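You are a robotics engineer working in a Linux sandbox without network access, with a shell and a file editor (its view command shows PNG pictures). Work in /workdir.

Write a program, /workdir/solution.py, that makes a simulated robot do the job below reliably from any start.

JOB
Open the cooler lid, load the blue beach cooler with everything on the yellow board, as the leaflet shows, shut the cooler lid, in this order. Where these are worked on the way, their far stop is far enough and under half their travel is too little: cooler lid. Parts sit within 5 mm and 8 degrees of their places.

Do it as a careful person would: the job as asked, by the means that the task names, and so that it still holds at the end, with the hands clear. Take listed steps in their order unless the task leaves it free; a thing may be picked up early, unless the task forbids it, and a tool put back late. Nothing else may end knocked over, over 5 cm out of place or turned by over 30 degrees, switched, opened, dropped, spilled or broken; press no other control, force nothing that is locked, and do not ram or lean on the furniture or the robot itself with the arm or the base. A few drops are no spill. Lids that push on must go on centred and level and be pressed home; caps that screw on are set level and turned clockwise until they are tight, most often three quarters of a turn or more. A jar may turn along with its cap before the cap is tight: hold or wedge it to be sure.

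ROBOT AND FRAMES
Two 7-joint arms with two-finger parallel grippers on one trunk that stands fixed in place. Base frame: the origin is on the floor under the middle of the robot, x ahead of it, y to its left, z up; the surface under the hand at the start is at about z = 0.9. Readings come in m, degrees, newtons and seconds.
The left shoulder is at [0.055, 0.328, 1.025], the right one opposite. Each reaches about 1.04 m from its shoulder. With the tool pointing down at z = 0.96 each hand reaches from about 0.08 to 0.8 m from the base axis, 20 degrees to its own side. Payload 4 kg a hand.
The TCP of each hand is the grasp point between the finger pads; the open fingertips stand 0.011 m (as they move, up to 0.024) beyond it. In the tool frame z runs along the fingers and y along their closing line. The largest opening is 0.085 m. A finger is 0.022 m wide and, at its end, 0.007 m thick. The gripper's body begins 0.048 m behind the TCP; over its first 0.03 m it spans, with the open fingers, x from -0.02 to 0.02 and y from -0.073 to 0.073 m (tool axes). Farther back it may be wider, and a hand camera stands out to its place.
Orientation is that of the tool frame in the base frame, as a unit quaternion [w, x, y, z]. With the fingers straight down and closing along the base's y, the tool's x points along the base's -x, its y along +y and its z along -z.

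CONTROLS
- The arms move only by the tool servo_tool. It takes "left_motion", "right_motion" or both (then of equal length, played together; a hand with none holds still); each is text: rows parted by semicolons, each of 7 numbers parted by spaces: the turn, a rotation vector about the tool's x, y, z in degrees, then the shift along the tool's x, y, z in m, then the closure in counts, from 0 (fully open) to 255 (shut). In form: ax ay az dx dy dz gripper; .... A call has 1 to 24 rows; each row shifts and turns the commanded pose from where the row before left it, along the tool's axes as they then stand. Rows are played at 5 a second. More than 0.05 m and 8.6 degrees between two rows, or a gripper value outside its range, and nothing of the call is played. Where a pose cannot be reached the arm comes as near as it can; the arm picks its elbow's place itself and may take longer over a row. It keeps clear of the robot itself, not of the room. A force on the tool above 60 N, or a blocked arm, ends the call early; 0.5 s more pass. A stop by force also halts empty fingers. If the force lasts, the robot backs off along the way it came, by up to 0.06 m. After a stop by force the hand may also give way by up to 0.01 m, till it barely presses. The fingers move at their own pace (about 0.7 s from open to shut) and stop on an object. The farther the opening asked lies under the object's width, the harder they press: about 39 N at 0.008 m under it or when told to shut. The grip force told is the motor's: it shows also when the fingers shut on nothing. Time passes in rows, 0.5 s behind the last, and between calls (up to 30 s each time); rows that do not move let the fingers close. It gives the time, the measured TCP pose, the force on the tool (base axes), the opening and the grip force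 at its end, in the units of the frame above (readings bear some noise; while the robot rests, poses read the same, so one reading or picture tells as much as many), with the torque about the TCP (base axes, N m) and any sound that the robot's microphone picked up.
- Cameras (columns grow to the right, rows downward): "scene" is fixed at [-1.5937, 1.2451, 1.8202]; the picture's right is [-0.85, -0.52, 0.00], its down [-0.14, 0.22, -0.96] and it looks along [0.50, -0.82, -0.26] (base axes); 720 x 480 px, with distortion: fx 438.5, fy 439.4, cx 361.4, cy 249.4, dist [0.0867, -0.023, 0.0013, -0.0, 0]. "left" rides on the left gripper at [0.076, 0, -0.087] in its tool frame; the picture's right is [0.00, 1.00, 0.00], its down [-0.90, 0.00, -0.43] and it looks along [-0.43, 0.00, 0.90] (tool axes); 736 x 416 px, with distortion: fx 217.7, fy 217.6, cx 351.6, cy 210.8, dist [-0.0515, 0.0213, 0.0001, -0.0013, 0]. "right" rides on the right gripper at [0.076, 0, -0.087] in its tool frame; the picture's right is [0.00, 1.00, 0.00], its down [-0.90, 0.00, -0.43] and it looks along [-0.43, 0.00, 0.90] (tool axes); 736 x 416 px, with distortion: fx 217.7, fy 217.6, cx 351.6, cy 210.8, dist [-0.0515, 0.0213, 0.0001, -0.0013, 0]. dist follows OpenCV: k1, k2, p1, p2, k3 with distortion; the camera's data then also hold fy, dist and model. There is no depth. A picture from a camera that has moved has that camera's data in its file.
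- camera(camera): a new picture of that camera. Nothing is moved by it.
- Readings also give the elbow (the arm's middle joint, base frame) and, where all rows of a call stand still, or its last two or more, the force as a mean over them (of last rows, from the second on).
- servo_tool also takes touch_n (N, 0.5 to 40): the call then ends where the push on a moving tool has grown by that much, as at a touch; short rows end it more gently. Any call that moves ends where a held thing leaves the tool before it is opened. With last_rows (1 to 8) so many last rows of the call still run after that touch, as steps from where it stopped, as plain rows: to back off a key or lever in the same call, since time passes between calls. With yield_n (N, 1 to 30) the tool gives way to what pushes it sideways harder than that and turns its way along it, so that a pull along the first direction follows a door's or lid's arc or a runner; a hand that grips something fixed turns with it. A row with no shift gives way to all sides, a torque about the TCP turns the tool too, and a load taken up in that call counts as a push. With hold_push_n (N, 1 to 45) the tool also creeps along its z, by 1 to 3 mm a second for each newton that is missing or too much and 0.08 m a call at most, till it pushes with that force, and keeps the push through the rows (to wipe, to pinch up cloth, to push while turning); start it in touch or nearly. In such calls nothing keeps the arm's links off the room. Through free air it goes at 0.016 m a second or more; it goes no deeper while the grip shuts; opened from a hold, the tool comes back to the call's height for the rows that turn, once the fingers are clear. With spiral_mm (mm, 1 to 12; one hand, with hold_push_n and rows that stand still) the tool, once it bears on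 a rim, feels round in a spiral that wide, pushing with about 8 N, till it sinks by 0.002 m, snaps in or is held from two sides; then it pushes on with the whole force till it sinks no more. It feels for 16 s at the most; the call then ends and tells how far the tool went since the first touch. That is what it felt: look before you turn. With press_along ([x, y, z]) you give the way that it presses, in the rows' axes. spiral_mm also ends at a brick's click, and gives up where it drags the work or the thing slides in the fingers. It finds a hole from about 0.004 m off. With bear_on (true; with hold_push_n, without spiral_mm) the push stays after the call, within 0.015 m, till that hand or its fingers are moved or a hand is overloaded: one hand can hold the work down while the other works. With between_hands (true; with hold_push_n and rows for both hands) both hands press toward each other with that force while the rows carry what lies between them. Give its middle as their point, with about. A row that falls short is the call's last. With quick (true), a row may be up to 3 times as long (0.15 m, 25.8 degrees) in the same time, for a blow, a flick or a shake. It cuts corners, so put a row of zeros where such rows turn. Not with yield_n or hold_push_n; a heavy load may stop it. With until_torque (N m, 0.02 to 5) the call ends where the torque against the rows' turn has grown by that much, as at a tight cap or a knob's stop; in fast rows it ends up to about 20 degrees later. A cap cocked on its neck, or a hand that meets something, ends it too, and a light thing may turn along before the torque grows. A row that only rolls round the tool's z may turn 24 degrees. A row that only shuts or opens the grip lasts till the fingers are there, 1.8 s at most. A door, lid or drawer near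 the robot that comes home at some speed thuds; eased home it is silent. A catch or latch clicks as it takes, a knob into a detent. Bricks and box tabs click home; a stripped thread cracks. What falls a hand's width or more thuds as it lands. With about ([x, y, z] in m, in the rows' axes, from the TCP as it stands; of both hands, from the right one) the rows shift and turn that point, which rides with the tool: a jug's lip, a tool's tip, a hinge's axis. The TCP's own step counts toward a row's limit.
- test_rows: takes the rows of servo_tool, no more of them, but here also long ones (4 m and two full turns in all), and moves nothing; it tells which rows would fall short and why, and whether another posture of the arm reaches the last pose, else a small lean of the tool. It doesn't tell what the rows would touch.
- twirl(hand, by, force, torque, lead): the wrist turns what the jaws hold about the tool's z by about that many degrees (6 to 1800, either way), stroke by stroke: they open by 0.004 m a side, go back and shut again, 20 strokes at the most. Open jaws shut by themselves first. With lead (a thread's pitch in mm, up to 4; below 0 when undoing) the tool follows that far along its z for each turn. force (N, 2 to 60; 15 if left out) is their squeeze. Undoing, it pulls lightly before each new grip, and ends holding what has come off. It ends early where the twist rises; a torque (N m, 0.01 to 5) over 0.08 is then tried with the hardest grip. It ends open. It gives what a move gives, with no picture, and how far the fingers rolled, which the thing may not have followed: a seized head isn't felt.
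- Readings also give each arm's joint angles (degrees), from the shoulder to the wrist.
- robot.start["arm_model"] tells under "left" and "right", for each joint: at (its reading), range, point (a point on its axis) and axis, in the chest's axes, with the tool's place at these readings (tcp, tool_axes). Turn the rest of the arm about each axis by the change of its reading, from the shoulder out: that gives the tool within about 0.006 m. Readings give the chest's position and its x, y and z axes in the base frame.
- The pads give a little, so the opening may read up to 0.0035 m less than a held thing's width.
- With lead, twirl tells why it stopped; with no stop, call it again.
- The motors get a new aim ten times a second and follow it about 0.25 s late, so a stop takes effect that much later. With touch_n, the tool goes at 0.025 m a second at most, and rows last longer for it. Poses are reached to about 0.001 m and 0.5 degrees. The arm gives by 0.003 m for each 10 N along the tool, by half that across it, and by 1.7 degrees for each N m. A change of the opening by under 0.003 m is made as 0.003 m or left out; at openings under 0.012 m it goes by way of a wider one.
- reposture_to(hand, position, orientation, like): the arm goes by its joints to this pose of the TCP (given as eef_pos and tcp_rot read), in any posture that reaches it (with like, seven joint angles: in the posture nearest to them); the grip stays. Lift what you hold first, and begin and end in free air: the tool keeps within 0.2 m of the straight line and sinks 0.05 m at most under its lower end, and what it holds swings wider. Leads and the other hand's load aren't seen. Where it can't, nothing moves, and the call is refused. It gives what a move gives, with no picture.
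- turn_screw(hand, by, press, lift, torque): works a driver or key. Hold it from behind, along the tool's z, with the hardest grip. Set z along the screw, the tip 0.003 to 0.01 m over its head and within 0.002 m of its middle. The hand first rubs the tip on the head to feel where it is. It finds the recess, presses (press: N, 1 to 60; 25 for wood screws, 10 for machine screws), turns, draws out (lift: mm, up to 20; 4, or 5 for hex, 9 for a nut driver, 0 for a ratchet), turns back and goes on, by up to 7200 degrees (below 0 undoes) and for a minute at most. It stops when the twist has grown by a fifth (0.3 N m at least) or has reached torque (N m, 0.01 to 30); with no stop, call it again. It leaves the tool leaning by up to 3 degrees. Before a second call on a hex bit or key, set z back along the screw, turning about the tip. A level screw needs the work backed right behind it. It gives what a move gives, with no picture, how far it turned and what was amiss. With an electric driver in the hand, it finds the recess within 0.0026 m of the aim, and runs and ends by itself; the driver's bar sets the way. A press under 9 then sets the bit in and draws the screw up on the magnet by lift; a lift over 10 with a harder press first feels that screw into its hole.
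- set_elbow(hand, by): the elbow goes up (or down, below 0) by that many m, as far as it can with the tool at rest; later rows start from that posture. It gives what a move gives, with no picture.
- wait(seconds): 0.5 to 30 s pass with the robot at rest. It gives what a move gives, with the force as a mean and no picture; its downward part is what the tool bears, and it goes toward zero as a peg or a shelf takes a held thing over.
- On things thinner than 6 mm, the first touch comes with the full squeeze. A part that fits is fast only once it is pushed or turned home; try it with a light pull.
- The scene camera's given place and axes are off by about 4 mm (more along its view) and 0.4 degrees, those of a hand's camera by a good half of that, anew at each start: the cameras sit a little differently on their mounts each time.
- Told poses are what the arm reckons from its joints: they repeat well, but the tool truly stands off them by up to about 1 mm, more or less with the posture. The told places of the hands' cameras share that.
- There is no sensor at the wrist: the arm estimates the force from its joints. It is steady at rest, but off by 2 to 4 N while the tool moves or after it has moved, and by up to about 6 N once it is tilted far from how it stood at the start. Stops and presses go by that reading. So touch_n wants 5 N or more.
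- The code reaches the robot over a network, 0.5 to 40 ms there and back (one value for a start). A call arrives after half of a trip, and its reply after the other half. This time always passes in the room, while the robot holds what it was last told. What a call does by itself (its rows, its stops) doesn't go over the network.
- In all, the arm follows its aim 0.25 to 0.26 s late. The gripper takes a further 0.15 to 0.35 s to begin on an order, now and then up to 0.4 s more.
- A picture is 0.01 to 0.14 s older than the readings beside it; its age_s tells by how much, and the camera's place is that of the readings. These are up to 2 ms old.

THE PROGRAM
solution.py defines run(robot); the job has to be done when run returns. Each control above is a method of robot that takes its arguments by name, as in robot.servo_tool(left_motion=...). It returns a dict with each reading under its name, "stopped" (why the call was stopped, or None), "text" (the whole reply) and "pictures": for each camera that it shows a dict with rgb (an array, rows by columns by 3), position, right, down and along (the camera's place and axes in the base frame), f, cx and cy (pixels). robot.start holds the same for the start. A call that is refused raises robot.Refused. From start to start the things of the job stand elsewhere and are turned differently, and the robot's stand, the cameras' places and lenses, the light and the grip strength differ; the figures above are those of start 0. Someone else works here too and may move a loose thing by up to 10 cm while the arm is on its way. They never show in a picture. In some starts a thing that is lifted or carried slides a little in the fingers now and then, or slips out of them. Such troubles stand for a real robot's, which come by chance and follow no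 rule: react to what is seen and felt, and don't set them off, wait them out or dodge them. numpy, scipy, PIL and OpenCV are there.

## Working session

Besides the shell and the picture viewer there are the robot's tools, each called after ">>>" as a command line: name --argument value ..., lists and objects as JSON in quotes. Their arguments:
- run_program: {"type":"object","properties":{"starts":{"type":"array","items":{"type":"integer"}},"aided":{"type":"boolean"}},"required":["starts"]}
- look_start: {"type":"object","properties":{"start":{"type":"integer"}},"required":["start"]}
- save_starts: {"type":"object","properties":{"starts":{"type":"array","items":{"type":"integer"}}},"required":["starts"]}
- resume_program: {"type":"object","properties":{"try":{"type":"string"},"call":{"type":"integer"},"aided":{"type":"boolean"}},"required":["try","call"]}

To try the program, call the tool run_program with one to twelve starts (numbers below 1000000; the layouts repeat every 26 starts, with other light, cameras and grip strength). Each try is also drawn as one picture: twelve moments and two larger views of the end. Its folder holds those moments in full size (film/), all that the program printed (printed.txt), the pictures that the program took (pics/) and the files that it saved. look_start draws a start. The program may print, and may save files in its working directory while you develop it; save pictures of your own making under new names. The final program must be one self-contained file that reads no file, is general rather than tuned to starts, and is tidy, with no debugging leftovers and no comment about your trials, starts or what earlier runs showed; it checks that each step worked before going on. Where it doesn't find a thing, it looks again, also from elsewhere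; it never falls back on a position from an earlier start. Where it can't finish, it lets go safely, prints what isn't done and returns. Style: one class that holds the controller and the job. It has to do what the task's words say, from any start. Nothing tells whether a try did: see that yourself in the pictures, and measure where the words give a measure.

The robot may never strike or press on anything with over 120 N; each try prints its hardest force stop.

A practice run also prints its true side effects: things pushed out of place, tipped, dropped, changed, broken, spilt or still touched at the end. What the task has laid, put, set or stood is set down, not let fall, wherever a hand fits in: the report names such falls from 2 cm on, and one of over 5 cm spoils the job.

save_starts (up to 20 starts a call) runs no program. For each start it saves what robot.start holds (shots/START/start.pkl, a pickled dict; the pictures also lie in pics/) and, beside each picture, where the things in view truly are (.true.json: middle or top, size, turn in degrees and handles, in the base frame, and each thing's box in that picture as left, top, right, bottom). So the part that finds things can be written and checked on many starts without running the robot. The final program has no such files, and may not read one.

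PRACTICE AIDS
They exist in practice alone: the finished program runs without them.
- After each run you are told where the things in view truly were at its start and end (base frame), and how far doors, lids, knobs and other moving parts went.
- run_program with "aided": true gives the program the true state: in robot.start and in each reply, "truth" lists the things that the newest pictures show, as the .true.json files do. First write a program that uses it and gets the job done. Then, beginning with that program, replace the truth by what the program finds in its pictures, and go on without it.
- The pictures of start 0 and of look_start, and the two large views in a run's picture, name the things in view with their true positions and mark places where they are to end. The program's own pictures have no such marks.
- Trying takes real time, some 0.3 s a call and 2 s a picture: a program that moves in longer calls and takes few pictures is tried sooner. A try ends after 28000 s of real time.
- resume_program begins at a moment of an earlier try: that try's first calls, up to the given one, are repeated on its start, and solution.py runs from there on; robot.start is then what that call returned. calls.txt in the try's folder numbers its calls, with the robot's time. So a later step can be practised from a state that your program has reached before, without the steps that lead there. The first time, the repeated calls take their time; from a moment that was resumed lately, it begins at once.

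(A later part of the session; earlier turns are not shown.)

```bash
cd /workdir && sed -n 420,800p src/job.py
```

```text
        others = self.contents()[:1] + self.contents()[2:]
        if name != "insert":
            others.append((part.shape, self.seat(name)))
        guess = at_height(self.cooler @ self.nest, self.cooler[2, 3] + FLOOR)
        pose, support = seek(view, PARTS["insert"].shape, guess, 0.003, 0.003, [np.eye(4)], 0.001, (1.5, 1.5, 0.4, 0, 0, 0.7), others)[0]
        if support > 0.55:
            self.nest = inv(self.cooler) @ pose
        if name == "insert":
            return support > 0.6
        leans = (0,) if part.head else (-6, -3, 0, 3, 6)
        poses = [self.seat(name) @ turn("x", lean) for lean in leans]
        guess = search([view], part.shape, poses, lattice(0.003, 0.003, 0, 0.001), self.contents(), pitch=3)[0][1]
        pose, support = fit([view], part.shape, guess, (1, 1, 1, 2, 1, 1), self.contents())
        return support > (0.59 if "stone" in name else 0.5) and shade(view, part, pose) > 0.7

    # ---- The pins: each is pinched by its stem, laid out in the board's middle and taken there by its head.

    def lying(self, name, x, y, stem):
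        height = 0.0165 if name == "thermometer" else 0.0065
        return self.board @ shift(x, y, BOARD + height) @ turn("z", stem + 180) @ turn("y", 90)

    def nearer_hand(self, point):
        return "left" if point[1] > self.board[1, 3] + 0.15 else "right"

    def locate_pin(self, name, xs=(-0.15, 0.22), ys=(-0.49, 0.58), others=()):
        """Looks over a patch of the board and the counter round it, first where the pin is likeliest."""
        lookouts = [(y, lean) for y in (-0.32, 0.0, 0.32) if ys[0] < y < ys[1] for lean in (0, -22 if y else 22)]
        lookouts.sort(key=lambda item: (abs(item[0] - self.likely[name]), bool(item[1]) != self.failures % 2))
        best, merit, others = None, 0.0, [(COOLER_BULK, self.cooler), *others]
        for y, lean in lookouts:
            target = place(self.board, [0, y, BOARD])
            self.approach(self.nearer_hand(target), self.viewpoint(target, 0.37, turn("x", lean) @ tool(0, 15), up=16))
            for found, support, pose in find_pins(self.look(), name, self.board, others, xs, np.clip([y - 0.26, y + 0.26], *ys)):
                doubt = 0.1 * self.tries_at(pose, 360) + max(0, abs(place(inv(self.board), pose[:3, 3])[1] - self.likely[name]) - 0.2)
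                if found > 1.45 and support > 0.42 and found - doubt > merit:
                    best, merit = pose, found - doubt
            if merit > 1.9:
                break
        return best

    def tries_at(self, pose, within):
        """How often this step has been tried at this place, with an attitude within so many degrees."""
        return sum(distance < 0.025 and angle < within for distance, angle in (gap(pose, tried) for tried in self.tried))

    def see_pin(self, name, near, earlier=None):
        """The pin's pose by a new picture, alone or together with an earlier one."""
        view, walls = self.look(), [(TRAY, self.board)]
        if earlier is None:
            x, y, _ = place(inv(self.board), near[:3, 3])
            found = find_pins(view, name, self.board, [], (x - 0.06, x + 0.06), (y - 0.06, y + 0.06), [near])
            _, support, pose = max(found, key=lambda item: item[0] + item[1])
        else:
            pose, support = fit_pin([earlier, view], name, self.board, near, walls)
            support = min(support, fit([view], PARTS[name].shape, pose, (1, 1, 1, 1, 1, 1), walls)[1])
        if support < 0.43:
            raise Trouble(f"the {name} is no longer where it was")
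        return pose, view

    def clearance(self, pose, opening):
        """Least distances of the gripper from the surfaces below and from what stands on them."""
        tip, half = fingertip(opening), opening / 2
        outline = [(0.011, half, tip - 0.04), (0.011, half, tip - 0.02), (0.011, half, tip), (0.011, 0, tip), (0.011, half + 0.007, tip),
                   (0.011, half + 0.013, tip - 0.006), (0.014, half + 0.014, tip - 0.04), (0.014, half + 0.031, tip - 0.047),
                   (0.018, 0.066, -0.075), (0.038, 0.03, -0.105), (0.045, 0.045, -0.25)]
        line = np.concatenate([np.linspace(a, b, 5) for a, b in zip(outline, outline[1:])])
        points = [line * [sx, sy, 1] for sx in np.linspace(-1, 1, 7) for sy in (-1, 1)]
        points.append([[x, y, z] for x, z in ((0.088, -0.087), (0.1, -0.11), (-0.053, -0.087)) for y in (-0.02, 0.02)])
        points = place(pose, np.concatenate(points))
        x, y, z = place(inv(self.board), points).T
        floor = np.minimum(z - COUNTER, np.max([abs(x) - 0.107, abs(y) - 0.462, z - BOARD], 0))
        things = [np.max([abs(x) - 0.05, abs(abs(y)[:, None] - WALLS).min(1) - 0.0023, z - BOARD - 0.032], 0),
                  np.maximum(np.hypot(x, abs(y) - 0.41) - 0.009, z - BOARD - 0.032),
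                  np.maximum(y + 0.472, 0.87 * (0.55 * (z - BOARD) - 0.12 - x))]
        things += [np.maximum(abs(y - holder) - 0.013, np.hypot(x, z - BOARD - 0.0485) - (0.07 if abs(holder) < 0.2 else 0.0575))
                   for holder in self.occupied]
        x, y, z = place(inv(self.cooler), points).T
        things += [np.max([abs(x) - 0.106, abs(y) - 0.146, z - RIM], 0),
                   np.max([abs(x + 0.07) - 0.075, abs(y) - 0.16, abs(z - 1.0) - 0.03], 0)]
        return floor.min(), np.min(things)

    def strain(self, grasp, opening, hand=None):
        """How much a grasp cramps the gripper and the arm."""
        (floor, things), stretch = self.clearance(grasp, opening), self.stretch(grasp, hand)
        excesses = (0.0012 - floor, 0.008 - things, 0.001 - things, abs(self.roll(grasp, hand)) - 140, grasp[2, 2] + 0.65,
                    0.36 - stretch, stretch - 0.7)
        return np.maximum(excesses, 0) @ (400, 100, 800, 0.025, 3, 10, 30)

    def pinches(self, name, pose, rest, like):
        """Ways to pinch a pin and lay it down at rest, best first: the tool's poses there and here, and the width held."""
        part, upward = PARTS[name], np.degrees(np.arctan2(-pose[2, 1], -pose[2, 0]))
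        rolls = range(0, 360, 15) if abs(pose[2, 2]) > 0.8 else upward + np.arange(-36, 37, 12)
        if name == "marker":
            rolls = [roll for roll in rolls if abs(wrap(roll, 180)) < 60]
        places = [(-along, STEM) for along in (0.02, 0.016, 0.028, 0.036)] + [(part.head / 2, part.width)]
        options = []
        for pitch, spin in product((90, 75, 105, 62, 118, 135), (0, 180)):
            holds = []
            for (along, width), depth in product(places, (0.008, 0.006, 0.004, 0.0025)):
                hold = shift(z=along) @ tool(0, pitch, spin) @ shift(z=depth - fingertip(width))
                on_head = max(0, 0.015 + 0.014 * max(0, -hold[2, 2]) + along * abs(hold[0, 2])) if along < 0 else 0.001
                cost = self.strain(rest @ hold, width + 0.01) + 400 * on_head - 30 * depth + abs(pitch - 90) / 300 + 8 * abs(along + 0.02)
                holds.append((cost, hold, width))
            for roll in rolls:
                rolled, aslant = pose @ turn("z", roll), abs(wrap(roll, 180)) * (name == "marker")
                cost, hold, width = min(((cost + self.strain(rolled @ hold, width + 0.01) + aslant * (width + 0.004), hold, width)
                                         for cost, hold, width in holds), key=lambda item: item[0])
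                grasp = rolled @ hold
                cost += (1 + grasp[2, 2]) / 3 + 0.3 * (self.tries_at(grasp, 20) + self.tries_at(grasp @ turn("z", 180), 12))
                if cost < min(3 + self.failures / 2, 5):
                    change = 0 if like is None else min(gap(like, grasp)[1] / 100, 0.4)
                    options.append((cost + change, grasp, rest @ hold, width))
        return [option[1:] for option in sorted(options, key=lambda option: option[0])]

    def is_clear(self, way, margin):
        poses = [blend(a, b, share) for a, b in zip(way, way[1:]) for share in np.arange(1, 7) / 6]
        return all(self.clearance(pose, self.width)[1] > margin for pose in poses)

    def plan_pinch(self, name, pose, rest, like=None):
        """The best pinch that the arm can carry through: the way to before it, the grasp, its width and the way on to the rest."""
        here = self.tcp()
        for grasp, down, width in self.pinches(name, pose, rest, like)[:40]:
            way_in, high, self.width = [], at_height(here, max(here[2, 3], BOARD + 0.16)), width + 0.01
            if like is None or gap(like, grasp)[0] > 0.03 or gap(like, grasp)[1] > 26:
                way_in = [high, *self.way_round(high, grasp @ shift(z=-0.16)), grasp @ shift(z=-0.085)]
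            for height in BOARD + np.array([0.09 if self.loaded else 0.17, 0.21]):
                start = at_height(grasp @ shift(z=-0.08), height)
                way_on = [start, *self.way_round(start, at_height(down, height)), shift(z=0.03) @ down, down]
                if (self.is_clear([*way_in, grasp @ shift(z=-0.05)], 0) and self.is_clear(way_on[:-2], 0.004)
                        and self.reaches([*way_in, grasp @ shift(z=-0.05), grasp, *way_on, shift(z=0.12) @ down])):
                    return way_in, grasp, width, way_on
        return None

    def rake(self, head):
        """Pushes a pin that lies between the empty holders out along its lane, with shut fingers."""
        x, y, _ = place(inv(self.board), head)
        lane = min(LANES, key=lambda lane: abs(lane - y))
        if self.loaded and -0.07 < x < 0.09 and abs(lane - y) < 0.02:
            start, end = (self.board @ shift(along, lane, BOARD + 0.003 + fingertip(0)) @ tool(90) for along in (x - 0.07, max(x, 0.051)))
            self.width = 0.0
            self.travel(shift(z=0.045) @ start)
            if self.feel(start) < 0.005:
                self.feel(end)

    def study_pin(self, name, pose):
        """Looks at a pin from near by with the hand that is to take it; gives its pose and the picture."""
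        hand = self.nearer_hand(pose[:3, 3])
        if self.failures % 2 and abs(pose[1, 3]) < 0.2:
            hand = "left" if hand == "right" else "right"
        lean = 20 if hand == "right" and pose[1, 3] > self.board[1, 3] - 0.15 else -20
        self.tried.append(pose)
        self.approach(hand, self.viewpoint([*pose[:2, 3], BOARD + 0.02], 0.28, turn("x", lean) @ tool(0, 15)))
        return self.see_pin(name, pose)

    def lay_out(self, name, pose, view, rest):
        """Pinches a pin, by its stem if there is room, and lays it down again as given."""
        self.overview = grasp = None
        try:
            for _ in range(4):
                plan = self.plan_pinch(name, pose, rest, grasp)
                if plan is None:
                    self.rake(place(pose, [0, 0, PARTS[name].head / 2]))
                    raise Trouble(f"the {name} lay where the {self.hand} hand could not get at it")
                way_in, grasp, width, way_on = plan
                if not way_in:
                    break
                self.move(*way_in)
                pose, _ = self.see_pin(name, pose, view)
        finally:
            self.tried += [] if grasp is None else [grasp]
        self.move(grasp @ shift(z=-0.05), grasp @ shift(z=-0.03))
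        roofed = self.clearance(shift(z=0.04) @ grasp, width)[1] < 0.004
        self.take(grasp, width, shift(*(-0.04 * grasp[:3, 2])) if roofed else shift(z=0.04))
        self.move(*way_on[:-1])
        self.feel(way_on[-1], step=0.003)
        self.release(width + 0.024)
        self.move(shift(z=0.04) @ way_on[-1], step=0.02)
        self.move(shift(z=0.12) @ way_on[-1])

    def may_roll_off(self, pose):
        on_board = inv(self.board) @ pose
        x, _, z = place(on_board, [0, 0, 0.007])
        return z > BOARD + 0.011 and x + 0.105 < 0.018 * abs(on_board[1, 2])

    def secure_thermometer(self):
        """Lays the thermometer safely if it could roll off the board's front edge."""
        name, insert = "thermometer", self.locate("insert")
        rough = self.locate_pin(name, (-0.13, -0.07), (-0.49, -0.14), [(INSERT_BULK, insert)])
        if rough is not None:
            pose, view = self.study_pin(name, rough)
            if self.may_roll_off(rough) or self.may_roll_off(pose):
                self.lay_out(name, pose, view, self.lying(name, -0.06, -0.295, 180))

    def load_pin(self, name):
        part, rest = PARTS[name], self.lying(name, 0, 0.085, 98)

        def at_rest(pose):
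            return gap(pose, rest)[0] < 0.03 and pose[:3, 2] @ rest[:3, 2] > 0.94 and pose[:3, 0] @ rest[:3, 0] > 0.9

        pose = self.locate_pin(name)
        if pose is None:
            raise Trouble(f"the {name} was not found")
        if not at_rest(pose):
            self.lay_out(name, *self.study_pin(name, pose), rest)
            self.likely[name] = 0.0
        self.approach("right", self.viewpoint(rest[:3, 3], 0.25, tool(90, 35)))
        pose, view = self.see_pin(name, rest)
        if not at_rest(pose):
            raise Trouble(f"the {name} did not stay where it was laid")
        grasp = pose @ part.hold @ shift(z=-0.02)
        self.move(shift(z=0.08) @ grasp, shift(z=0.025) @ grasp)
        pose, _ = self.see_pin(name, pose, view)
        self.width = part.width + 0.016
        self.move(shift(z=0.02) @ pose @ part.hold)
        held = inv(self.take(pose @ part.hold, part.width, shift(z=0.03))) @ pose
        held[1, 3] = 0
        beside = self.cooler @ shift(-0.17, 0, RIM + 0.1) @ tool(0, 24, 180)
        before_wall = self.seat("thermometer") @ shift(z=0.122) @ inv(held)
        self.move(shift(z=0.19) @ self.tcp(), beside, before_wall)
        held = self.aim(name, held)
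        self.move(self.posed(self.seat(name) @ shift(z=0.1), held))
        self.lower(self.seat(name), held, 0.048, 0.028, 0.01)
        self.release(part.width + 0.005)
        here = self.tcp()
        self.move(shift(z=0.04) @ here, step=0.01)
        self.move(shift(-0.03, 0, 0.1) @ here, self.cooler @ shift(-0.15, 0, RIM + 0.13) @ tool(90, 0))

    def see_dial(self):
        """Where the seated thermometer stands, and by how many degrees its dial has yet to turn."""
        seat, self.width = self.seat("thermometer"), 0.038
        self.move(*self.route(shift(z=0.035) @ seat @ DIAL_HOLD, RIM + 0.01))
        pose, needle, support = find_dial(self.look(), seat)
        if support < 0.5:
            raise Trouble("the dial was not found")
        return shift(*(pose[:2, 3] - seat[:2, 3])) @ seat, wrap(NEEDLE - needle)

    def turn_dial(self):
        """Turns the thermometer in its tube, in strokes for which it is raised clear of the packs."""
        for _ in range(7):
            pose, angle = self.see_dial()
            if abs(angle) < 3:
                break
            stroke = np.clip(angle, -45, 45)
            raised = shift(z=min(0.013, 0.003 + abs(stroke) / 2000)) @ pose
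            self.move(shift(z=0.012) @ pose @ DIAL_HOLD, step=0.02)
            self.feel(pose @ DIAL_HOLD)
            self.grip(0.0)
            self.play([raised @ DIAL_HOLD, self.eased(raised @ turn("z", stroke) @ DIAL_HOLD)], step=0.02)
            self.grip(0.038)
            self.move(self.eased(shift(z=0.018) @ self.tcp()), step=0.02)

    # ---- Stones and packs that have fallen over

    def locate_fallen(self, name, ys):
        """Looks from two sides at these places along the board for a part in any attitude."""
        for y in ys:
            target, views = place(self.board, [0, y, BOARD + 0.04]), []
            for lean in (-20, 20):
                self.approach(self.nearer_hand(target), self.viewpoint(target, 0.31, turn("x", lean) @ tool(0, 15), up=16))
                views.append(self.look())
            pose, support = find_fallen(views, name, self.board, y)
            if support > 0.55:
                return pose
        return None

    def locate_upright(self, name):
        """Where a stone or pack stands. After a failure it may lean or lie, and is then stood up first."""
        pose = self.locate_fallen(name, (self.likely[name], 0.0, -0.3, 0.3)) if self.failures else None
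        if pose is not None and (pose[2, 2] < UPRIGHT or not self.failures % 2):
            self.stand_up(name, pose)
            pose = self.locate_fallen(name, [self.likely[name]]) if "stone" in name else None
            if pose is not None and pose[2, 2] < UPRIGHT:
                raise Trouble(f"the {name} did not stay upright")
        return self.locate(name) if pose is None else pose

    def rescues(self, name, pose, hand):
        """Ways to take a fallen part and stand it up, best first: cost, opening, grasp, place, and its pose in the tool's frame."""
        part, options = PARTS[name], []
        faces = [twin for twin in (pose, pose @ turn("z", 180)) if twin[2, 1] > -0.25]
        if "pack" in name:
            holds, spots = rim_holds(), product((-0.04, 0.06), range(0, 360, 30))
        else:
            holds, spots = handle_holds(), product([y for y in part.holders if y not in self.occupied][:1], (0, 180))
        rests = [self.board @ shift(0, y, BOARD) @ turn("z", yaw) for y, yaw in spots]
        for (cost, opening, before, after), face, spin in product(holds, faces, turns("z", (0, 180))):
            grasp = face @ before @ spin
            cost += self.strain(grasp, opening, hand) + 0.7 * self.tries_at(grasp, 25) + (1 + grasp[2, 2]) / 3
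            if cost < 8:
                downs = sorted(((self.strain(rest @ after @ spin, part.width, hand) + gap(grasp, rest @ after @ spin)[1] / 500, rest)
                                for rest in rests), key=lambda item: item[0])
                options += [(cost + more, opening, grasp, rest, inv(after @ spin)) for more, rest in downs[:2]]
        return sorted(options, key=lambda option: option[0])

    def plan_rescue(self, name, pose):
        """The best rescue that an arm can carry through; that arm is brought near."""
        height = SAFE + 0.02
        options = {hand: self.rescues(name, pose, hand)[:60] for hand in SIDE}
        for hand in sorted(filter(options.get, SIDE), key=lambda hand: options[hand][0][0]):
            self.approach(hand, shift(0.37, np.clip(pose[1, 3] * SIDE[hand], 0, 0.35) * SIDE[hand], height + 0.02) @ tool(0, 20))
            for _, self.width, grasp, rest, held in options[hand]:
                before = grasp @ shift(z=-0.07)
                way_in = [*self.way_round(self.tcp(), at_height(before, height)), before]
                way_on = [at_height(grasp, height), *self.way_round(at_height(grasp, height), at_height(rest @ inv(held), height))]
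                if self.is_clear([*way_in, grasp @ shift(z=-0.02)], 0) and self.reaches([*way_in, grasp, *way_on, rest @ inv(held)]):
                    return way_in, grasp, way_on, rest, held
        raise Trouble(f"the {name} lies where no hand can get at it")

    def stand_up(self, name, pose):
        """Stands a fallen stone in a holder, a fallen pack in the board's middle."""
        part, self.overview = PARTS[name], None
        way_in, grasp, way_on, rest, held = self.plan_rescue(name, pose)
        self.tried += [grasp, grasp @ turn("z", 180)]
        self.move(*way_in, grasp @ shift(z=-0.045))
        if self.feel(grasp) > 0.017:
            raise Trouble("the fingers met something on their way")
        opening = self.width
        self.grip(0.0)
        for _ in range(3):  # the lift stops when a part that was caught askew comes in line
            if self.play(way_on[:1], step=0.01):
                break
        self.way_back = opening, [way_on[0]], grasp
        if abs(self.reading("gripper_width") - part.width) > 0.004:
            raise Trouble("the fingers did not close on the part")
        self.move(*way_on, step=0.03)
        if "pack" in name:
            self.move(shift(z=0.03) @ rest @ inv(held), step=0.02)
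            self.feel(shift(z=-0.025) @ rest @ inv(held))
        else:
            self.lower(rest, self.aim(name, held, dangling=True), 0.045, 0.02, -0.0015)
        self.likely[name] = place(inv(self.board), rest[:3, 3])[1]
        self.release(part.width + 0.006)
        self.move(self.tcp() @ shift(z=-0.06), step=0.01)

    # ---- The job

    def insist(self, step, action, check, tries):
        """Repeats a step until it is seen to have worked."""
        self.tried = []
        for failures in range(tries):
            self.failures = failures
            try:
                if not (failures and check()):
                    action()
                    if not check():
                        print(f"{step}: not seen to have worked")
                        continue
                self.done.append(step)
                return True
            except (Trouble, self.robot.Refused) as trouble:
                print(f"{step}: {trouble}")
                with suppress(Trouble, self.robot.Refused):
                    self.back_off()
        return False

    def work(self):
        """Does the steps in their order, as far as they can be done."""
        if not self.insist("open the lid", self.open_lid, self.is_open, 4):
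            return
        self.insist("secure the thermometer", self.secure_thermometer, lambda: True, 1)
        for name, part in PARTS.items():
            load = self.load_pin if part.head else getattr(self, "load_" + name.split()[-1])
            if not self.insist(name, lambda: load(name), lambda: self.is_loaded(name), 9 if part.head else 8):
                return
            self.loaded.append(name)
            if name == "thermometer":
                self.insist("turn the dial upright", self.turn_dial, lambda: abs(self.see_dial()[1]) < 5, 3)
        self.insist("shut the lid", self.shut_lid, lambda: self.latched and self.lid_angle() < 5, 4)

    def run(self):
        self.work()
        with suppress(Trouble, self.robot.Refused):
            self.park()
        undone = [step for step in ("open the lid", *PARTS, "turn the dial upright", "shut the lid") if step not in self.done]
        print("Not done: " + ", ".join(undone) if undone else "The cooler is loaded and shut.")


def run(robot):
    CoolerJob(robot).run()
```

```bash
cd /workdir && cat src/shapes.py; cat build.py; ls dev3 src
```

```text
# Straight outlines of one open finger and of the palm, in the tool frame (two ends each).
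FINGER_EDGES = np.array([
    (11.0, 49.4, 7.2, 11.0, 44.0, 7.1), (8.0, 42.1, 8.8, -8.0, 43.7, 12.5), (-11.0, 43.1, 5.4, -11.0, 43.0, -25.5),
    (11.0, 44.5, 2.9, 11.0, 44.5, -25.1), (11.0, 49.8, -5.4, 11.0, 49.7, -25.5), (11.0, 49.3, -26.9, 11.0, 45.7, -26.8),
    (16.0, 31.4, -47.6, 16.0, 21.8, -58.9), (12.8, 70.9, -63.2, 12.8, 73.6, -42.4), (9.5, 15.8, -48.7, 9.5, 9.1, -48.7),
    (9.1, 7.2, -48.7, 9.1, 1.5, -50.3), (6.6, 68.8, -33.6, 6.6, 63.4, -31.7),
]) / 1000
# What one half of the gripper covers in the picture, open and shut.
FINGERS = np.array([
    [(11, 0, -48), (11, 26, -48), (-11, 43, -27), (-11, 43, 12), (11, 42, 10), (11, 56, 8), (13, 76, -34), (13, 76, -75)],
    [(11, 0, -48), (11, 0, -30), (-11, 0, -14), (-11, 0, 23), (11, 0, 21), (11, 14, 20), (13, 35, -21), (13, 68, -75)],
]) / 1000
ON_EDGE = turn("x", 90)
WALLS = (0.169, 0.191, 0.238, 0.272, 0.318, 0.352)  # of the holders, to either side of the board's middle


def finger_shape():
    ends = np.r_[FINGER_EDGES, FINGER_EDGES * [1, -1, 1, 1, -1, 1]]
    return Shape().edges(ends[:, :3], ends[:, 3:], [1, 0, 0], [1, 0, 0], True)


def lid_shape():
    shape = Shape().prism(rounded(0.1065, 0.144, 0.03), RIM + 0.005, RIM + 0.022).drawn(rounded(0.1025, 0.1425, 0.026), RIM + 0.0238)
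    return shape.box((-0.1237, -0.1065), (-0.04, 0.04), (RIM + 0.0148, RIM + 0.0155))


def cooler_shape(shut):
    if shut:
        return lid_shape().prism(rounded(0.104, 0.144, 0.025), RIM - 0.036, RIM)
    shape = Shape().prism(rounded(0.104, 0.144, 0.025), RIM - 0.036, RIM, hides=False).drawn(rounded(0.0856, 0.125, 0.014), RIM)
    for side in (1, -1):
        shape.box(sorted((0.0865 * side, 0.103 * side)), (-0.13, 0.13), (COUNTER, RIM - 0.001), seen=False)
        shape.box((-0.09, 0.09), sorted((0.126 * side, 0.143 * side)), (COUNTER, RIM - 0.001), seen=False)
    return shape


def board_shape():
    shape = Shape().prism(rounded(0.105, 0.46, 0.013), COUNTER, BOARD)
    for side in (1, -1):
        for y in WALLS:
            shape.box((-0.05, 0.05), (y * side - 0.0023, y * side + 0.0023), (BOARD, BOARD + 0.0325))
        shape.prism(circle(0.0085, 0, 0.41 * side, 12), BOARD, BOARD + 0.032)
    return shape


def insert_shape():
    shape = Shape().prism(rounded(0.0835, 0.1232, 0.0135), 0, 0.016).box((-0.0153, 0.0153), (-0.005, 0.005), (0.02, 0.122))
    for side in (1, -1):
        shape.box(sorted((0.0593 * side, 0.0633 * side)), (-0.122, 0.122), (0.016, 0.055))
        for y, half in ((0.0156, 0.0013), (0.0561, 0.0037), (0.0977, 0.0015), (0.1207, 0.0014)):
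            shape.box((-0.0593, 0.0593), (y * side - half, y * side + half), (0.016, 0.055))
        shape.prism(circle(0.0089, 0.048 * side, 0, 12), 0.02, 0.096).drawn(circle(0.004, 0.048 * side, 0, 12), 0.096)
    return shape


def stone_shape():
    shape = Shape().box((-0.0553, 0.0553), (-0.0067, 0.0067), (0, 0.0773))
    return shape.box((-0.0148, 0.0148), (-0.0065, 0.0065), (0.0773, 0.105))


def pack_shape():
    angles = np.linspace(-1.0, np.pi + 1.0, 28)
    return Shape().prism(np.c_[0.0574 * np.cos(angles), 0.0487 + 0.0574 * np.sin(angles)], -0.0126, 0.0126, ON_EDGE)


def labelled_pack_shape():
    label = [(-0.031, 0.0425), (0.031, 0.0425), (0.031, 0.0885), (-0.031, 0.0885)]
    return pack_shape().drawn(label, 0.013, ON_EDGE).drawn(label, 0.013, turn("z", 180) @ ON_EDGE)


def thermometer_shape():
    return Shape().prism(circle(0.0156), 0, 0.014).prism(circle(0.0028, count=12), -0.0432, 0)


def marker_shape():
    return Shape().box((-0.0055, 0.0055), (-0.0147, 0.0147), (0.0004, 0.0275)).prism(circle(0.0028, count=12), -0.0432, 0)


@dataclass
class Part:
    shape: Shape
    colour: str
    spots: np.ndarray  # points that show that colour from above
    seat: np.ndarray  # its place in the insert
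    hold: np.ndarray  # the tool's pose in its frame as it is loaded
    width: float  # between the fingers
    holders: tuple = ()  # where along the board it may stand
    head: float = 0.0  # a pin's length above its stem


def stone(side):
    spots = [(x, 0, 0.105 if abs(x) < 0.015 else 0.078) for x in (-0.045, -0.03, -0.008, 0.008, 0.03, 0.045)]
    hold = shift(z=0.089) @ tool(90 * side, 28) @ shift(z=-fingertip(0.03))
    return Part(stone_shape(), "grey", spots, shift(0, 0.1095 * side, 0.02), hold, 0.031, (0.18 * side, -0.18 * side))


def pack(colour, y):
    spots = place(ON_EDGE, np.c_[circle(0.057, 0, 0.0487, 36)[5:14], np.zeros(9)])
    hold = shift(z=0.0485) @ tool(0, 24) @ shift(z=-0.036 - fingertip(0.026))
    return Part(pack_shape(), colour, spots, shift(0, y, 0.02), hold, 0.026, (-0.335, -0.255, 0.255, 0.335))


def pin(shape, colour, tube, head, width, grasp):
    spots = [(0, y, head * share) for y in (-0.01, 0, 0.01) for share in (0.3, 0.8)]
    hold = shift(*grasp) @ tool(0, 24, 180) @ shift(z=-fingertip(width))
    return Part(shape, colour, spots, shift(tube, 0, 0.099), hold, width, head=head)


def rim_holds():
    """Holds on a pack with its y upward: cost, opening, and the tool's pose in its frame before and after shutting.

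    One finger slants under the rim; shutting brings the pack in line with the fingers."""
    for around, aside, slant, depth in product(range(-105, 106, 15), (-25, 0, 25), (0, 15, 30, 42, 52), (0.026, 0.018)):
        edge = MIDDLE @ turn("y", around) @ shift(0, -0.0126, 0.0574) @ turn("y", 180 + aside)
        sin, cos = np.sin(np.radians(slant)), np.cos(np.radians(slant))
        play = 0.003 + (0.003 + 0.0002 * abs(aside)) * sin
        opening = (0.0295 + depth * sin) / cos + play
        if opening < OPENING:
            ahead = shift(z=depth - fingertip(opening))
            yield (slant / 100 + abs(aside) / 200 - 40 * (depth - 0.026), opening,
                   edge @ turn("x", slant) @ shift(y=opening / 2 - play) @ ahead, edge @ shift(y=0.0126) @ ahead)


def handle_holds():
    """The same for a stone, which is taken by the sides of its handle."""
    for pitch, depth in product(range(-60, 61, 10), (0.003, 0, -0.003, -0.005)):
        hold = shift(z=0.093) @ tool(90, pitch) @ shift(z=depth - fingertip(0.03))
        yield 60 * (0.003 - depth), 0.046, hold, hold


# The leaflet's parts in the order of loading. A part's frame is under its foot, a pin's under its head.
PARTS = {
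    "insert": Part(insert_shape(), "grey", [(x, 0, 0.122) for x in (-0.01, 0, 0.01)], np.eye(4),
                   shift(z=0.1) @ tool(0, 22) @ shift(z=0.004 - fingertip(0.01)), 0.01),
    "left stone": stone(1),
    "right stone": stone(-1),
    "yellow pack": pack("yellow", 0.0785),
    "blue pack": pack("blue", 0.0355),
    "green pack": pack("green", -0.0785),
    "red pack": pack("red", -0.0355),
    "thermometer": pin(thermometer_shape(), "grey", 0.048, 0.014, 0.032, (0.002, 0, 0.004)),
    "marker": pin(marker_shape(), "orange", -0.048, 0.028, 0.030, (-0.0057, 0, 0.008)),
}
OPEN_COOLER, SHUT_COOLER, LID, TRAY = cooler_shape(False), cooler_shape(True), lid_shape(), board_shape()
LABELLED_PACK = labelled_pack_shape()
MIDDLE = shift(z=0.0487)  # of a stone or pack, in its frame
COOLER_BULK = Shape().box((-0.105, 0.105), (-0.145, 0.145), (COUNTER, RIM)).box((-0.145, 0), (-0.165, 0.165), (0.97, 1.03))
INSERT_BULK = Shape().box((-0.088, 0.088), (-0.128, 0.128), (0, 0.058))
HINGE = shift(0.107, 0, RIM + 0.001)
NEEDLE = 53  # the needle's heading on the upright dial, as the leaflet shows it
DIAL_HOLD = shift(0.008, 0, 0.011) @ tool(0, 24) @ shift(z=-fingertip(0.031))
import sys
src=''.join(open(f'/workdir/src/{n}.py').read() for n in ('geo','eye','shapes','find','job'))
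if len(sys.argv)>1:
    a=open('/workdir/dev3/aid.py').read(); aid=a[a.index('NAMES ='):a.index('def true_pose')]
    src+=open('/workdir/dev3/spy.py').read().replace('_AID',aid)
    for extra in sys.argv[2:]: src+=open(extra).read()
compile(src,'solution.py','exec')
open('/workdir/solution.py','w').write(src); print(len(src.split('\n')),'lines')
dev3:
_a.py
_res.py
_x.py
aid.py
bias.npy
bias_new.npy
c1.py
c2.py
c3.py
c4.py
c5.py
c6.py
chk.py
ctl.py
ds.py
ev.py
f1.py
f2.py
f3.pkl
f3.py
f4.py
f5.py
fin.py
fing.pkl
fing.py
fing2.py
leaf.py
lf.py
m1.py
m2.py
mounts.pkl
n1.py
n2.py
open.pkl
q1.py
q10.py
q11.py
q12.py
q13.py
q14.py
q15.py
q16.py
q17.py
q2.py
q3.py
q4.py
q5.py
q6.py
q7.py
q8.py
q9.py
ref.py
res.py
spy.py
t1.py
t10.py
t11.py
t12.py
t13.py
t14.py
t2.py
t3.py
t4.py
t5.py
t6.py
t7.py
t8.py
t9.py
tr.sh
u1.py
u2.py
u3.py
u4.py
w.py
w1.py
w10.py
w11.py
w2.py
w3.py
w4.py
w5.py
w6.py
w7.py
w8.py
w9.py
x1.py
x10.py
x11.py
x12.py
x2.py
x3.py
x4.py
x5.py
x6.py
x7.py
x8.py
x9.py

src:
eye.py
find.py
geo.py
job.py
shapes.py
```

```bash
cd /workdir && cat dev3/res.py; echo ------; cat dev3/_res.py | head -40; echo ------; cat dev3/spy.py; echo; sed -n 250,286p runs/062_start154/calls.txt | cut -c1-100
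```

```text
# usage: res.py RUN SHOT [extra.py] : builds solution.py to go on from that look; prints the call number
exec(open('/workdir/dev3/ev.py').read())
import subprocess,re
run,i=sys.argv[1],int(sys.argv[2]); s=shots(run)[i]; st=run.split('start')[1]
M={h:mount(run,h).tolist() for h in ('left','right')}
call=int(os.path.basename(s['file']).split('_')[0]); 
code=f'''
_mounts = {M}
def run(robot):
    global camera_mount
    real = camera_mount; order = iter(("left", "right")); robot.start["pictures"] = dict(left=0, right=0)
    camera_mount = lambda p: (np.array(_mounts[next(order)]), 1.0)
    j = Spy(robot); camera_mount = real
    j.state = robot.wait(seconds=0.5); j.hand = {s['hand']!r}
    j.cooler, j.board, j.nest = (a and np.array(a) for a in {[None if s[k] is None else s[k].tolist() for k in ('cooler','board','nest')]})
    j.loaded = {s['loaded']}
    try:
        if "practice" in globals(): practice(j)
        else:
            for name, part in PARTS.items():
                if name in j.loaded: continue
                load = j.load_pin if part.head else getattr(j, "load_" + name.split()[-1])
                print(name, j.insist(name, lambda: load(name), lambda: j.is_loaded(name), 3)); j.loaded.append(name); break
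    except Exception as e: print("CRASH", j.state["time_s"], repr(e)[:200], [(f.name, f.lineno) for f in traceback.extract_tb(e.__traceback__)])
    pickle.dump(j.shots, open("shots.pkl", "wb"))
'''
open('/workdir/dev3/_res.py','w').write(code)
subprocess.run(['python3','/workdir/build.py','spy','/workdir/dev3/_res.py']+sys.argv[3:])
print(s['file'],s['time'],s['tag'])
for l in open(f'/workdir/runs/{run}/calls.txt'):
    if 'camera' in l and f"{s['time']:.1f}" in l: print(l[:100])
------

_mounts = {'left': [[0.9999880871262414, 0.001476818228976253, 0.004652377190127998, 0.00034939310381910157], [-0.0015032504902399411, 0.9999827212228203, 0.005683088400396137, -0.0007051886989237893], [-0.004643903914192586, -0.005690014386773497, 0.9999730285826285, 0.0033656721155220642], [0.0, 0.0, 0.0, 1.0]], 'right': [[0.9999993425822024, 0.0010226336090192474, 0.0005187057593280826, 0.002438877536064931], [-0.001021606707930597, 0.9999975255652146, -0.0019761536332952813, -0.0005320834274976684], [-0.0005207253569465015, 0.001975622420853456, 0.9999979128783985, -0.0013513997779373704], [0.0, 0.0, 0.0, 1.0]]}
def run(robot):
    global camera_mount
    real = camera_mount; order = iter(("left", "right")); robot.start["pictures"] = dict(left=0, right=0)
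    camera_mount = lambda p: (np.array(_mounts[next(order)]), 1.0)
    j = Spy(robot); camera_mount = real
    j.state = robot.wait(seconds=0.5); j.hand = 'right'
    j.cooler, j.board, j.nest = (a and np.array(a) for a in [[[0.9991784952727013, -0.04052572744046681, 0.0, 0.6141584938079725], [0.040525727440466834, 0.9991784952727014, 0.0, -0.10745686732742633], [0.0, 0.0, 0.9999999999999992, 0.0012595291510663997], [0.0, 0.0, 0.0, 1.0]], [[0.9999120693610803, 0.013260978321434809, 0.0, 0.3354778786360842], [-0.013260978321434816, 0.9999120693610803, 0.0, -0.01771370163330325], [0.0, 0.0, 0.9999999999999998, 0.0006868543175425281], [0.0, 0.0, 0.0, 1.0]], [[0.999948920420837, 0.010107252307368171, 0.0, -0.001284197484594185], [-0.010107252307368147, 0.9999489204208358, 0.0, 0.0016523724916685523], [0.0, 0.0, 1.0, 0.9177933065993957], [0.0, 0.0, 0.0, 1.0]]])
    j.loaded = ['insert', 'left stone', 'right stone']
    try:
        if "practice" in globals(): practice(j)
        else:
            for name, part in PARTS.items():
                if name in j.loaded: continue
                load = j.load_pin if part.head else getattr(j, "load_" + name.split()[-1])
                print(name, j.insist(name, lambda: load(name), lambda: j.is_loaded(name), 3)); j.loaded.append(name); break
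    except Exception as e: print("CRASH", j.state["time_s"], repr(e)[:200], [(f.name, f.lineno) for f in traceback.extract_tb(e.__traceback__)])
    pickle.dump(j.shots, open("shots.pkl", "wb"))
------


import pickle, traceback, sys
_AID
PINS = {n: dict(stem=0.044) for n in ("thermometer", "marker")}
class Spy(CoolerJob):
    def __init__(s, robot):
        s.log = open("log.txt", "w"); s.shots = []; s.last = things(robot.start); s.step = ""
        super().__init__(robot); cam = robot.camera
        class R:
            def __getattr__(_, n): return getattr(robot, n)
            def camera(_, **k): s.reply = cam(**k); return s.reply
        s.robot = R()
    def say(s, *a): print(f"{s.state['time_s']:6.1f}", *a, file=s.log, flush=True)
    def play(s, poses, step=0.04, **o):
        try: return super().play(poses, step, **o)
        finally:
            r = s.state
            if len(poses):
                extra = [l[:140] for l in r["text"].split("\n") if "heard" in l or "reach" in l]
                s.say(sys._getframe(1).f_code.co_name, sys._getframe(2).f_code.co_name, s.hand[0], poses[-1][:3, 3].round(3), "e", ((s.tcp()[:3, 3] - poses[-1][:3, 3]) * 1000).round(1), "F", s.reading("force"),
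                      "w", s.reading("gripper_width"), s.reading("finger_force"), "J", np.round(s.reading("joint angles")).astype(int), (r["stopped"] or "")[:110], *extra)
    def look(s):
        v = super().look(); r = s.reply; s.last = things(r); p = dict(r["pictures"][s.hand]); p["rgb"] = None
        tag = sys._getframe(1).f_code.co_name + "<" + sys._getframe(2).f_code.co_name
        s.shots.append(dict(hand=s.hand, name=s.step, tag=tag, truth=s.last, pic=p, tcp=s.tcp(), width=s.reading("gripper_width"), time=s.state["time_s"], cooler=s.cooler, board=s.board, nest=s.nest, loaded=list(s.loaded)))
        s.say("  LOOK", len(s.shots) - 1, s.step, tag); return v
    def judge(s, what, name, pose, limit):
        c = [t for t in s.last if t["name"] == NAMES.get(name, name.replace(" pack", " tortilla pack"))]
        if not c: s.say("    ", what, name, pose[:3, 3].round(3)); return
        t = min(c, key=lambda t: np.linalg.norm(np.array(t["centre"]) - pose[:3, 3]))
        mid = t["size"][2] / 2 - (0.044 if name in PINS else 0)
        e = (place(pose, [0, 0, mid]) - t["centre"]) * 1000
        tilt = np.degrees(np.arccos(np.clip(pose[2, 2], -1, 1))) - t.get("tilt", 0)
        s.say("    ", what, name, t["centre"], t.get("yaw"), t.get("tilt"), "err", e.round(1), round(tilt))
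        if (np.linalg.norm(e) > limit or abs(tilt) > limit + 2) and (what != "locate" or np.linalg.norm(e) > 40): print(round(s.state["time_s"]), "OFF", what, name, e.round(), round(tilt))
    def see_standing(s, name, *a):
        p = super().see_standing(name, *a); s.judge("standing", name, p, 4.5); return p
    def see_pin(s, name, near, earlier=None):
        p, v = super().see_pin(name, near, earlier); s.judge("pin", name, p, 5 if earlier else 25); return p, v
    def locate_pin(s, name, *a):
        p = super().locate_pin(name, *a)
        if p is not None: s.judge("locate", name, p, 25)
        else: s.say("     locate none")
        return p
    def aim(s, name, held, **k):
        h = super().aim(name, held, **k); s.judge("held", name, s.tcp() @ h, 3.5); s.say("     slide", (offset(inv(held) @ h) / np.repeat([1e-3, np.pi / 180], 3)).round(1)); return h
    def see_dial(s):
        p, a = super().see_dial(); t = [t for t in s.last if "therm" in t["name"]]
        if t: s.say("     dial", a, "true", round(wrap(heading(s.seat("insert")) - 90 - t[0]["yaw"])), ((p[:2, 3] - t[0]["centre"][:2]) * 1000).round(1), t[0]["tilt"])
        return p, a
    def lid_angle(s):
        a = super().lid_angle(); s.say("     lid", round(a)); return a
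    def lower(s, *a):
        t = s.state["time_s"]; super().lower(*a); s.say("     lowered in", round(s.state["time_s"] - t))
        if s.state["time_s"] - t > 12: print(round(t), "SLOW lower", s.step, round(s.state["time_s"] - t))
    def back_off(s):
        tb = sys.exc_info()[2]
        where = [f.name for f in traceback.extract_tb(tb)][2:] if tb else []
        print("   at", round(s.state["time_s"]), "shot", len(s.shots) - 1, ">".join(w for w in where[-4:] if w != "move")); s.say("TROUBLE", sys.exc_info()[1], where); super().back_off()
    def insist(s, what, *a):
        s.step = what; s.say("STEP", what); return super().insist(what, *a)
def run(robot):
    j = Spy(robot)
    try: j.run(); print(round(j.state["time_s"]))
    except Exception as e: print("CRASH", j.state["time_s"], repr(e)[:200], [(f.name, f.lineno) for f in traceback.extract_tb(e.__traceback__)])
    pickle.dump(j.shots, open("shots.pkl", "wb"))

250 426.4 s camera
251 429.1 s test_rows
252 430.0 s servo_tool
253 431.7 s servo_tool
254 432.8 s servo_tool
255 434.4 s servo_tool
256 436.3 s servo_tool
257 437.0 s servo_tool
258 439.2 s servo_tool
259 440.7 s servo_tool
260 443.6 s servo_tool
261 443.6 s camera
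262 447.6 s servo_tool
263 447.6 s camera
264 450.9 s servo_tool
265 453.2 s reposture_to
266 457.6 s servo_tool
267 457.6 s camera
268 461.1 s test_rows
269 467.0 s servo_tool
270 468.9 s servo_tool
271 469.0 s camera
272 474.7 s test_rows
273 475.6 s servo_tool
274 476.7 s servo_tool
275 477.7 s servo_tool
276 480.0 s servo_tool
277 481.3 s servo_tool
278 484.4 s servo_tool
279 492.0 s reposture_to
280 494.3 s servo_tool
281 494.3 s camera
282 496.5 s servo_tool
283 498.9 s reposture_to
284 501.6 s servo_tool
285 501.6 s camera
286 505.0 s servo_tool
```

```bash
cd /workdir && cat src/geo.py | head -120; grep -n "rake\|could not get at" -r runs/*/printed.txt | awk -F: '{print $1}' | uniq -c | tail -20
```

```text
"""Opens the beach cooler, loads it from the yellow board as the leaflet shows, and shuts it.

Things are found by matching models of their edges with the pictures of the hand cameras.
Poses are 4 x 4 matrices in the base frame, in metres; angles are in degrees.
"""
from contextlib import suppress
from dataclasses import dataclass
from itertools import product

import cv2
import numpy as np
from scipy.spatial.transform import Rotation

COUNTER = 0.900
BOARD = COUNTER + 0.012
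RIM = COUNTER + 0.165
FLOOR = COUNTER + 0.018
OPENING = 0.0852


def shift(x=0.0, y=0.0, z=0.0):
    pose = np.eye(4)
    pose[:3, 3] = x, y, z
    return pose


def turn(axis, degrees):
    pose = np.eye(4)
    pose[:3, :3] = Rotation.from_euler(axis, degrees, degrees=True).as_matrix()
    return pose


def nudge(change):
    """The pose of a shift (m) and a rotation vector (radians), given as six numbers."""
    pose = shift(*change[:3])
    pose[:3, :3] = Rotation.from_rotvec(change[3:]).as_matrix()
    return pose


def offset(pose):
    return np.r_[pose[:3, 3], Rotation.from_matrix(pose[:3, :3]).as_rotvec()]


def tool(yaw=0.0, pitch=0.0, spin=0.0):
    """Fingers down with the camera ahead, then pitched up, turned to a heading and spun about the fingers."""
    return turn("z", yaw) @ turn("y", -pitch) @ turn("x", 180) @ turn("z", spin)


def place(pose, points):
    return np.asarray(points) @ pose[:3, :3].T + pose[:3, 3]


def inv(pose):
    return np.linalg.inv(pose)


def heading(pose):
    return np.degrees(np.arctan2(pose[1, 0], pose[0, 0]))


def wrap(angle, period=360.0):
    return (angle + period / 2) % period - period / 2


def gap(a, b):
    change = offset(inv(a) @ b)
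    return np.linalg.norm(change[:3]), np.degrees(np.linalg.norm(change[3:]))


def blend(a, b, share):
    return a @ nudge(share * offset(inv(a) @ b))


def at_height(pose, z):
    return shift(z=z - pose[2, 3]) @ pose


def plumbed(pose):
    """The tool's pose, turned the short way until the fingers point down and a little ahead."""
    fingers, wanted = pose[:3, 2], tool(0, 15)[:3, 2]
    turned = pose.copy()
    turned[:3, :3] = Rotation.from_rotvec(unit(np.cross(fingers, wanted)) * np.arccos(min(fingers @ wanted, 1))).as_matrix() @ pose[:3, :3]
    return turned


def unit(vectors):
    return vectors / (np.linalg.norm(vectors, axis=-1, keepdims=True) + 1e-12)


def fingertip(width):
    """How far the fingertips stand beyond the grasp point at this opening."""
    return 0.011 + 0.93 * (np.sqrt(0.05715 ** 2 - (0.0376 - (OPENING - width) / 2) ** 2) - 0.043)
      2 runs/039_start61/printed.txt
     14 runs/040_start64/printed.txt
      2 runs/041_start40/printed.txt
      1 runs/043_start89/printed.txt
      1 runs/043_start92/printed.txt
      1 runs/053_start122/printed.txt
      1 runs/054_start129/printed.txt
      1 runs/056_start133/printed.txt
      1 runs/057_start135/printed.txt
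      1 runs/058_start135/printed.txt
      1 runs/059_start143/printed.txt
      2 runs/059_start144/printed.txt
      1 runs/060_start144/printed.txt
      2 runs/060_start170/printed.txt
      1 runs/060_start196/printed.txt
      1 runs/060_start40/printed.txt
      1 runs/060_start66/printed.txt
      1 runs/061_start161/printed.txt
```

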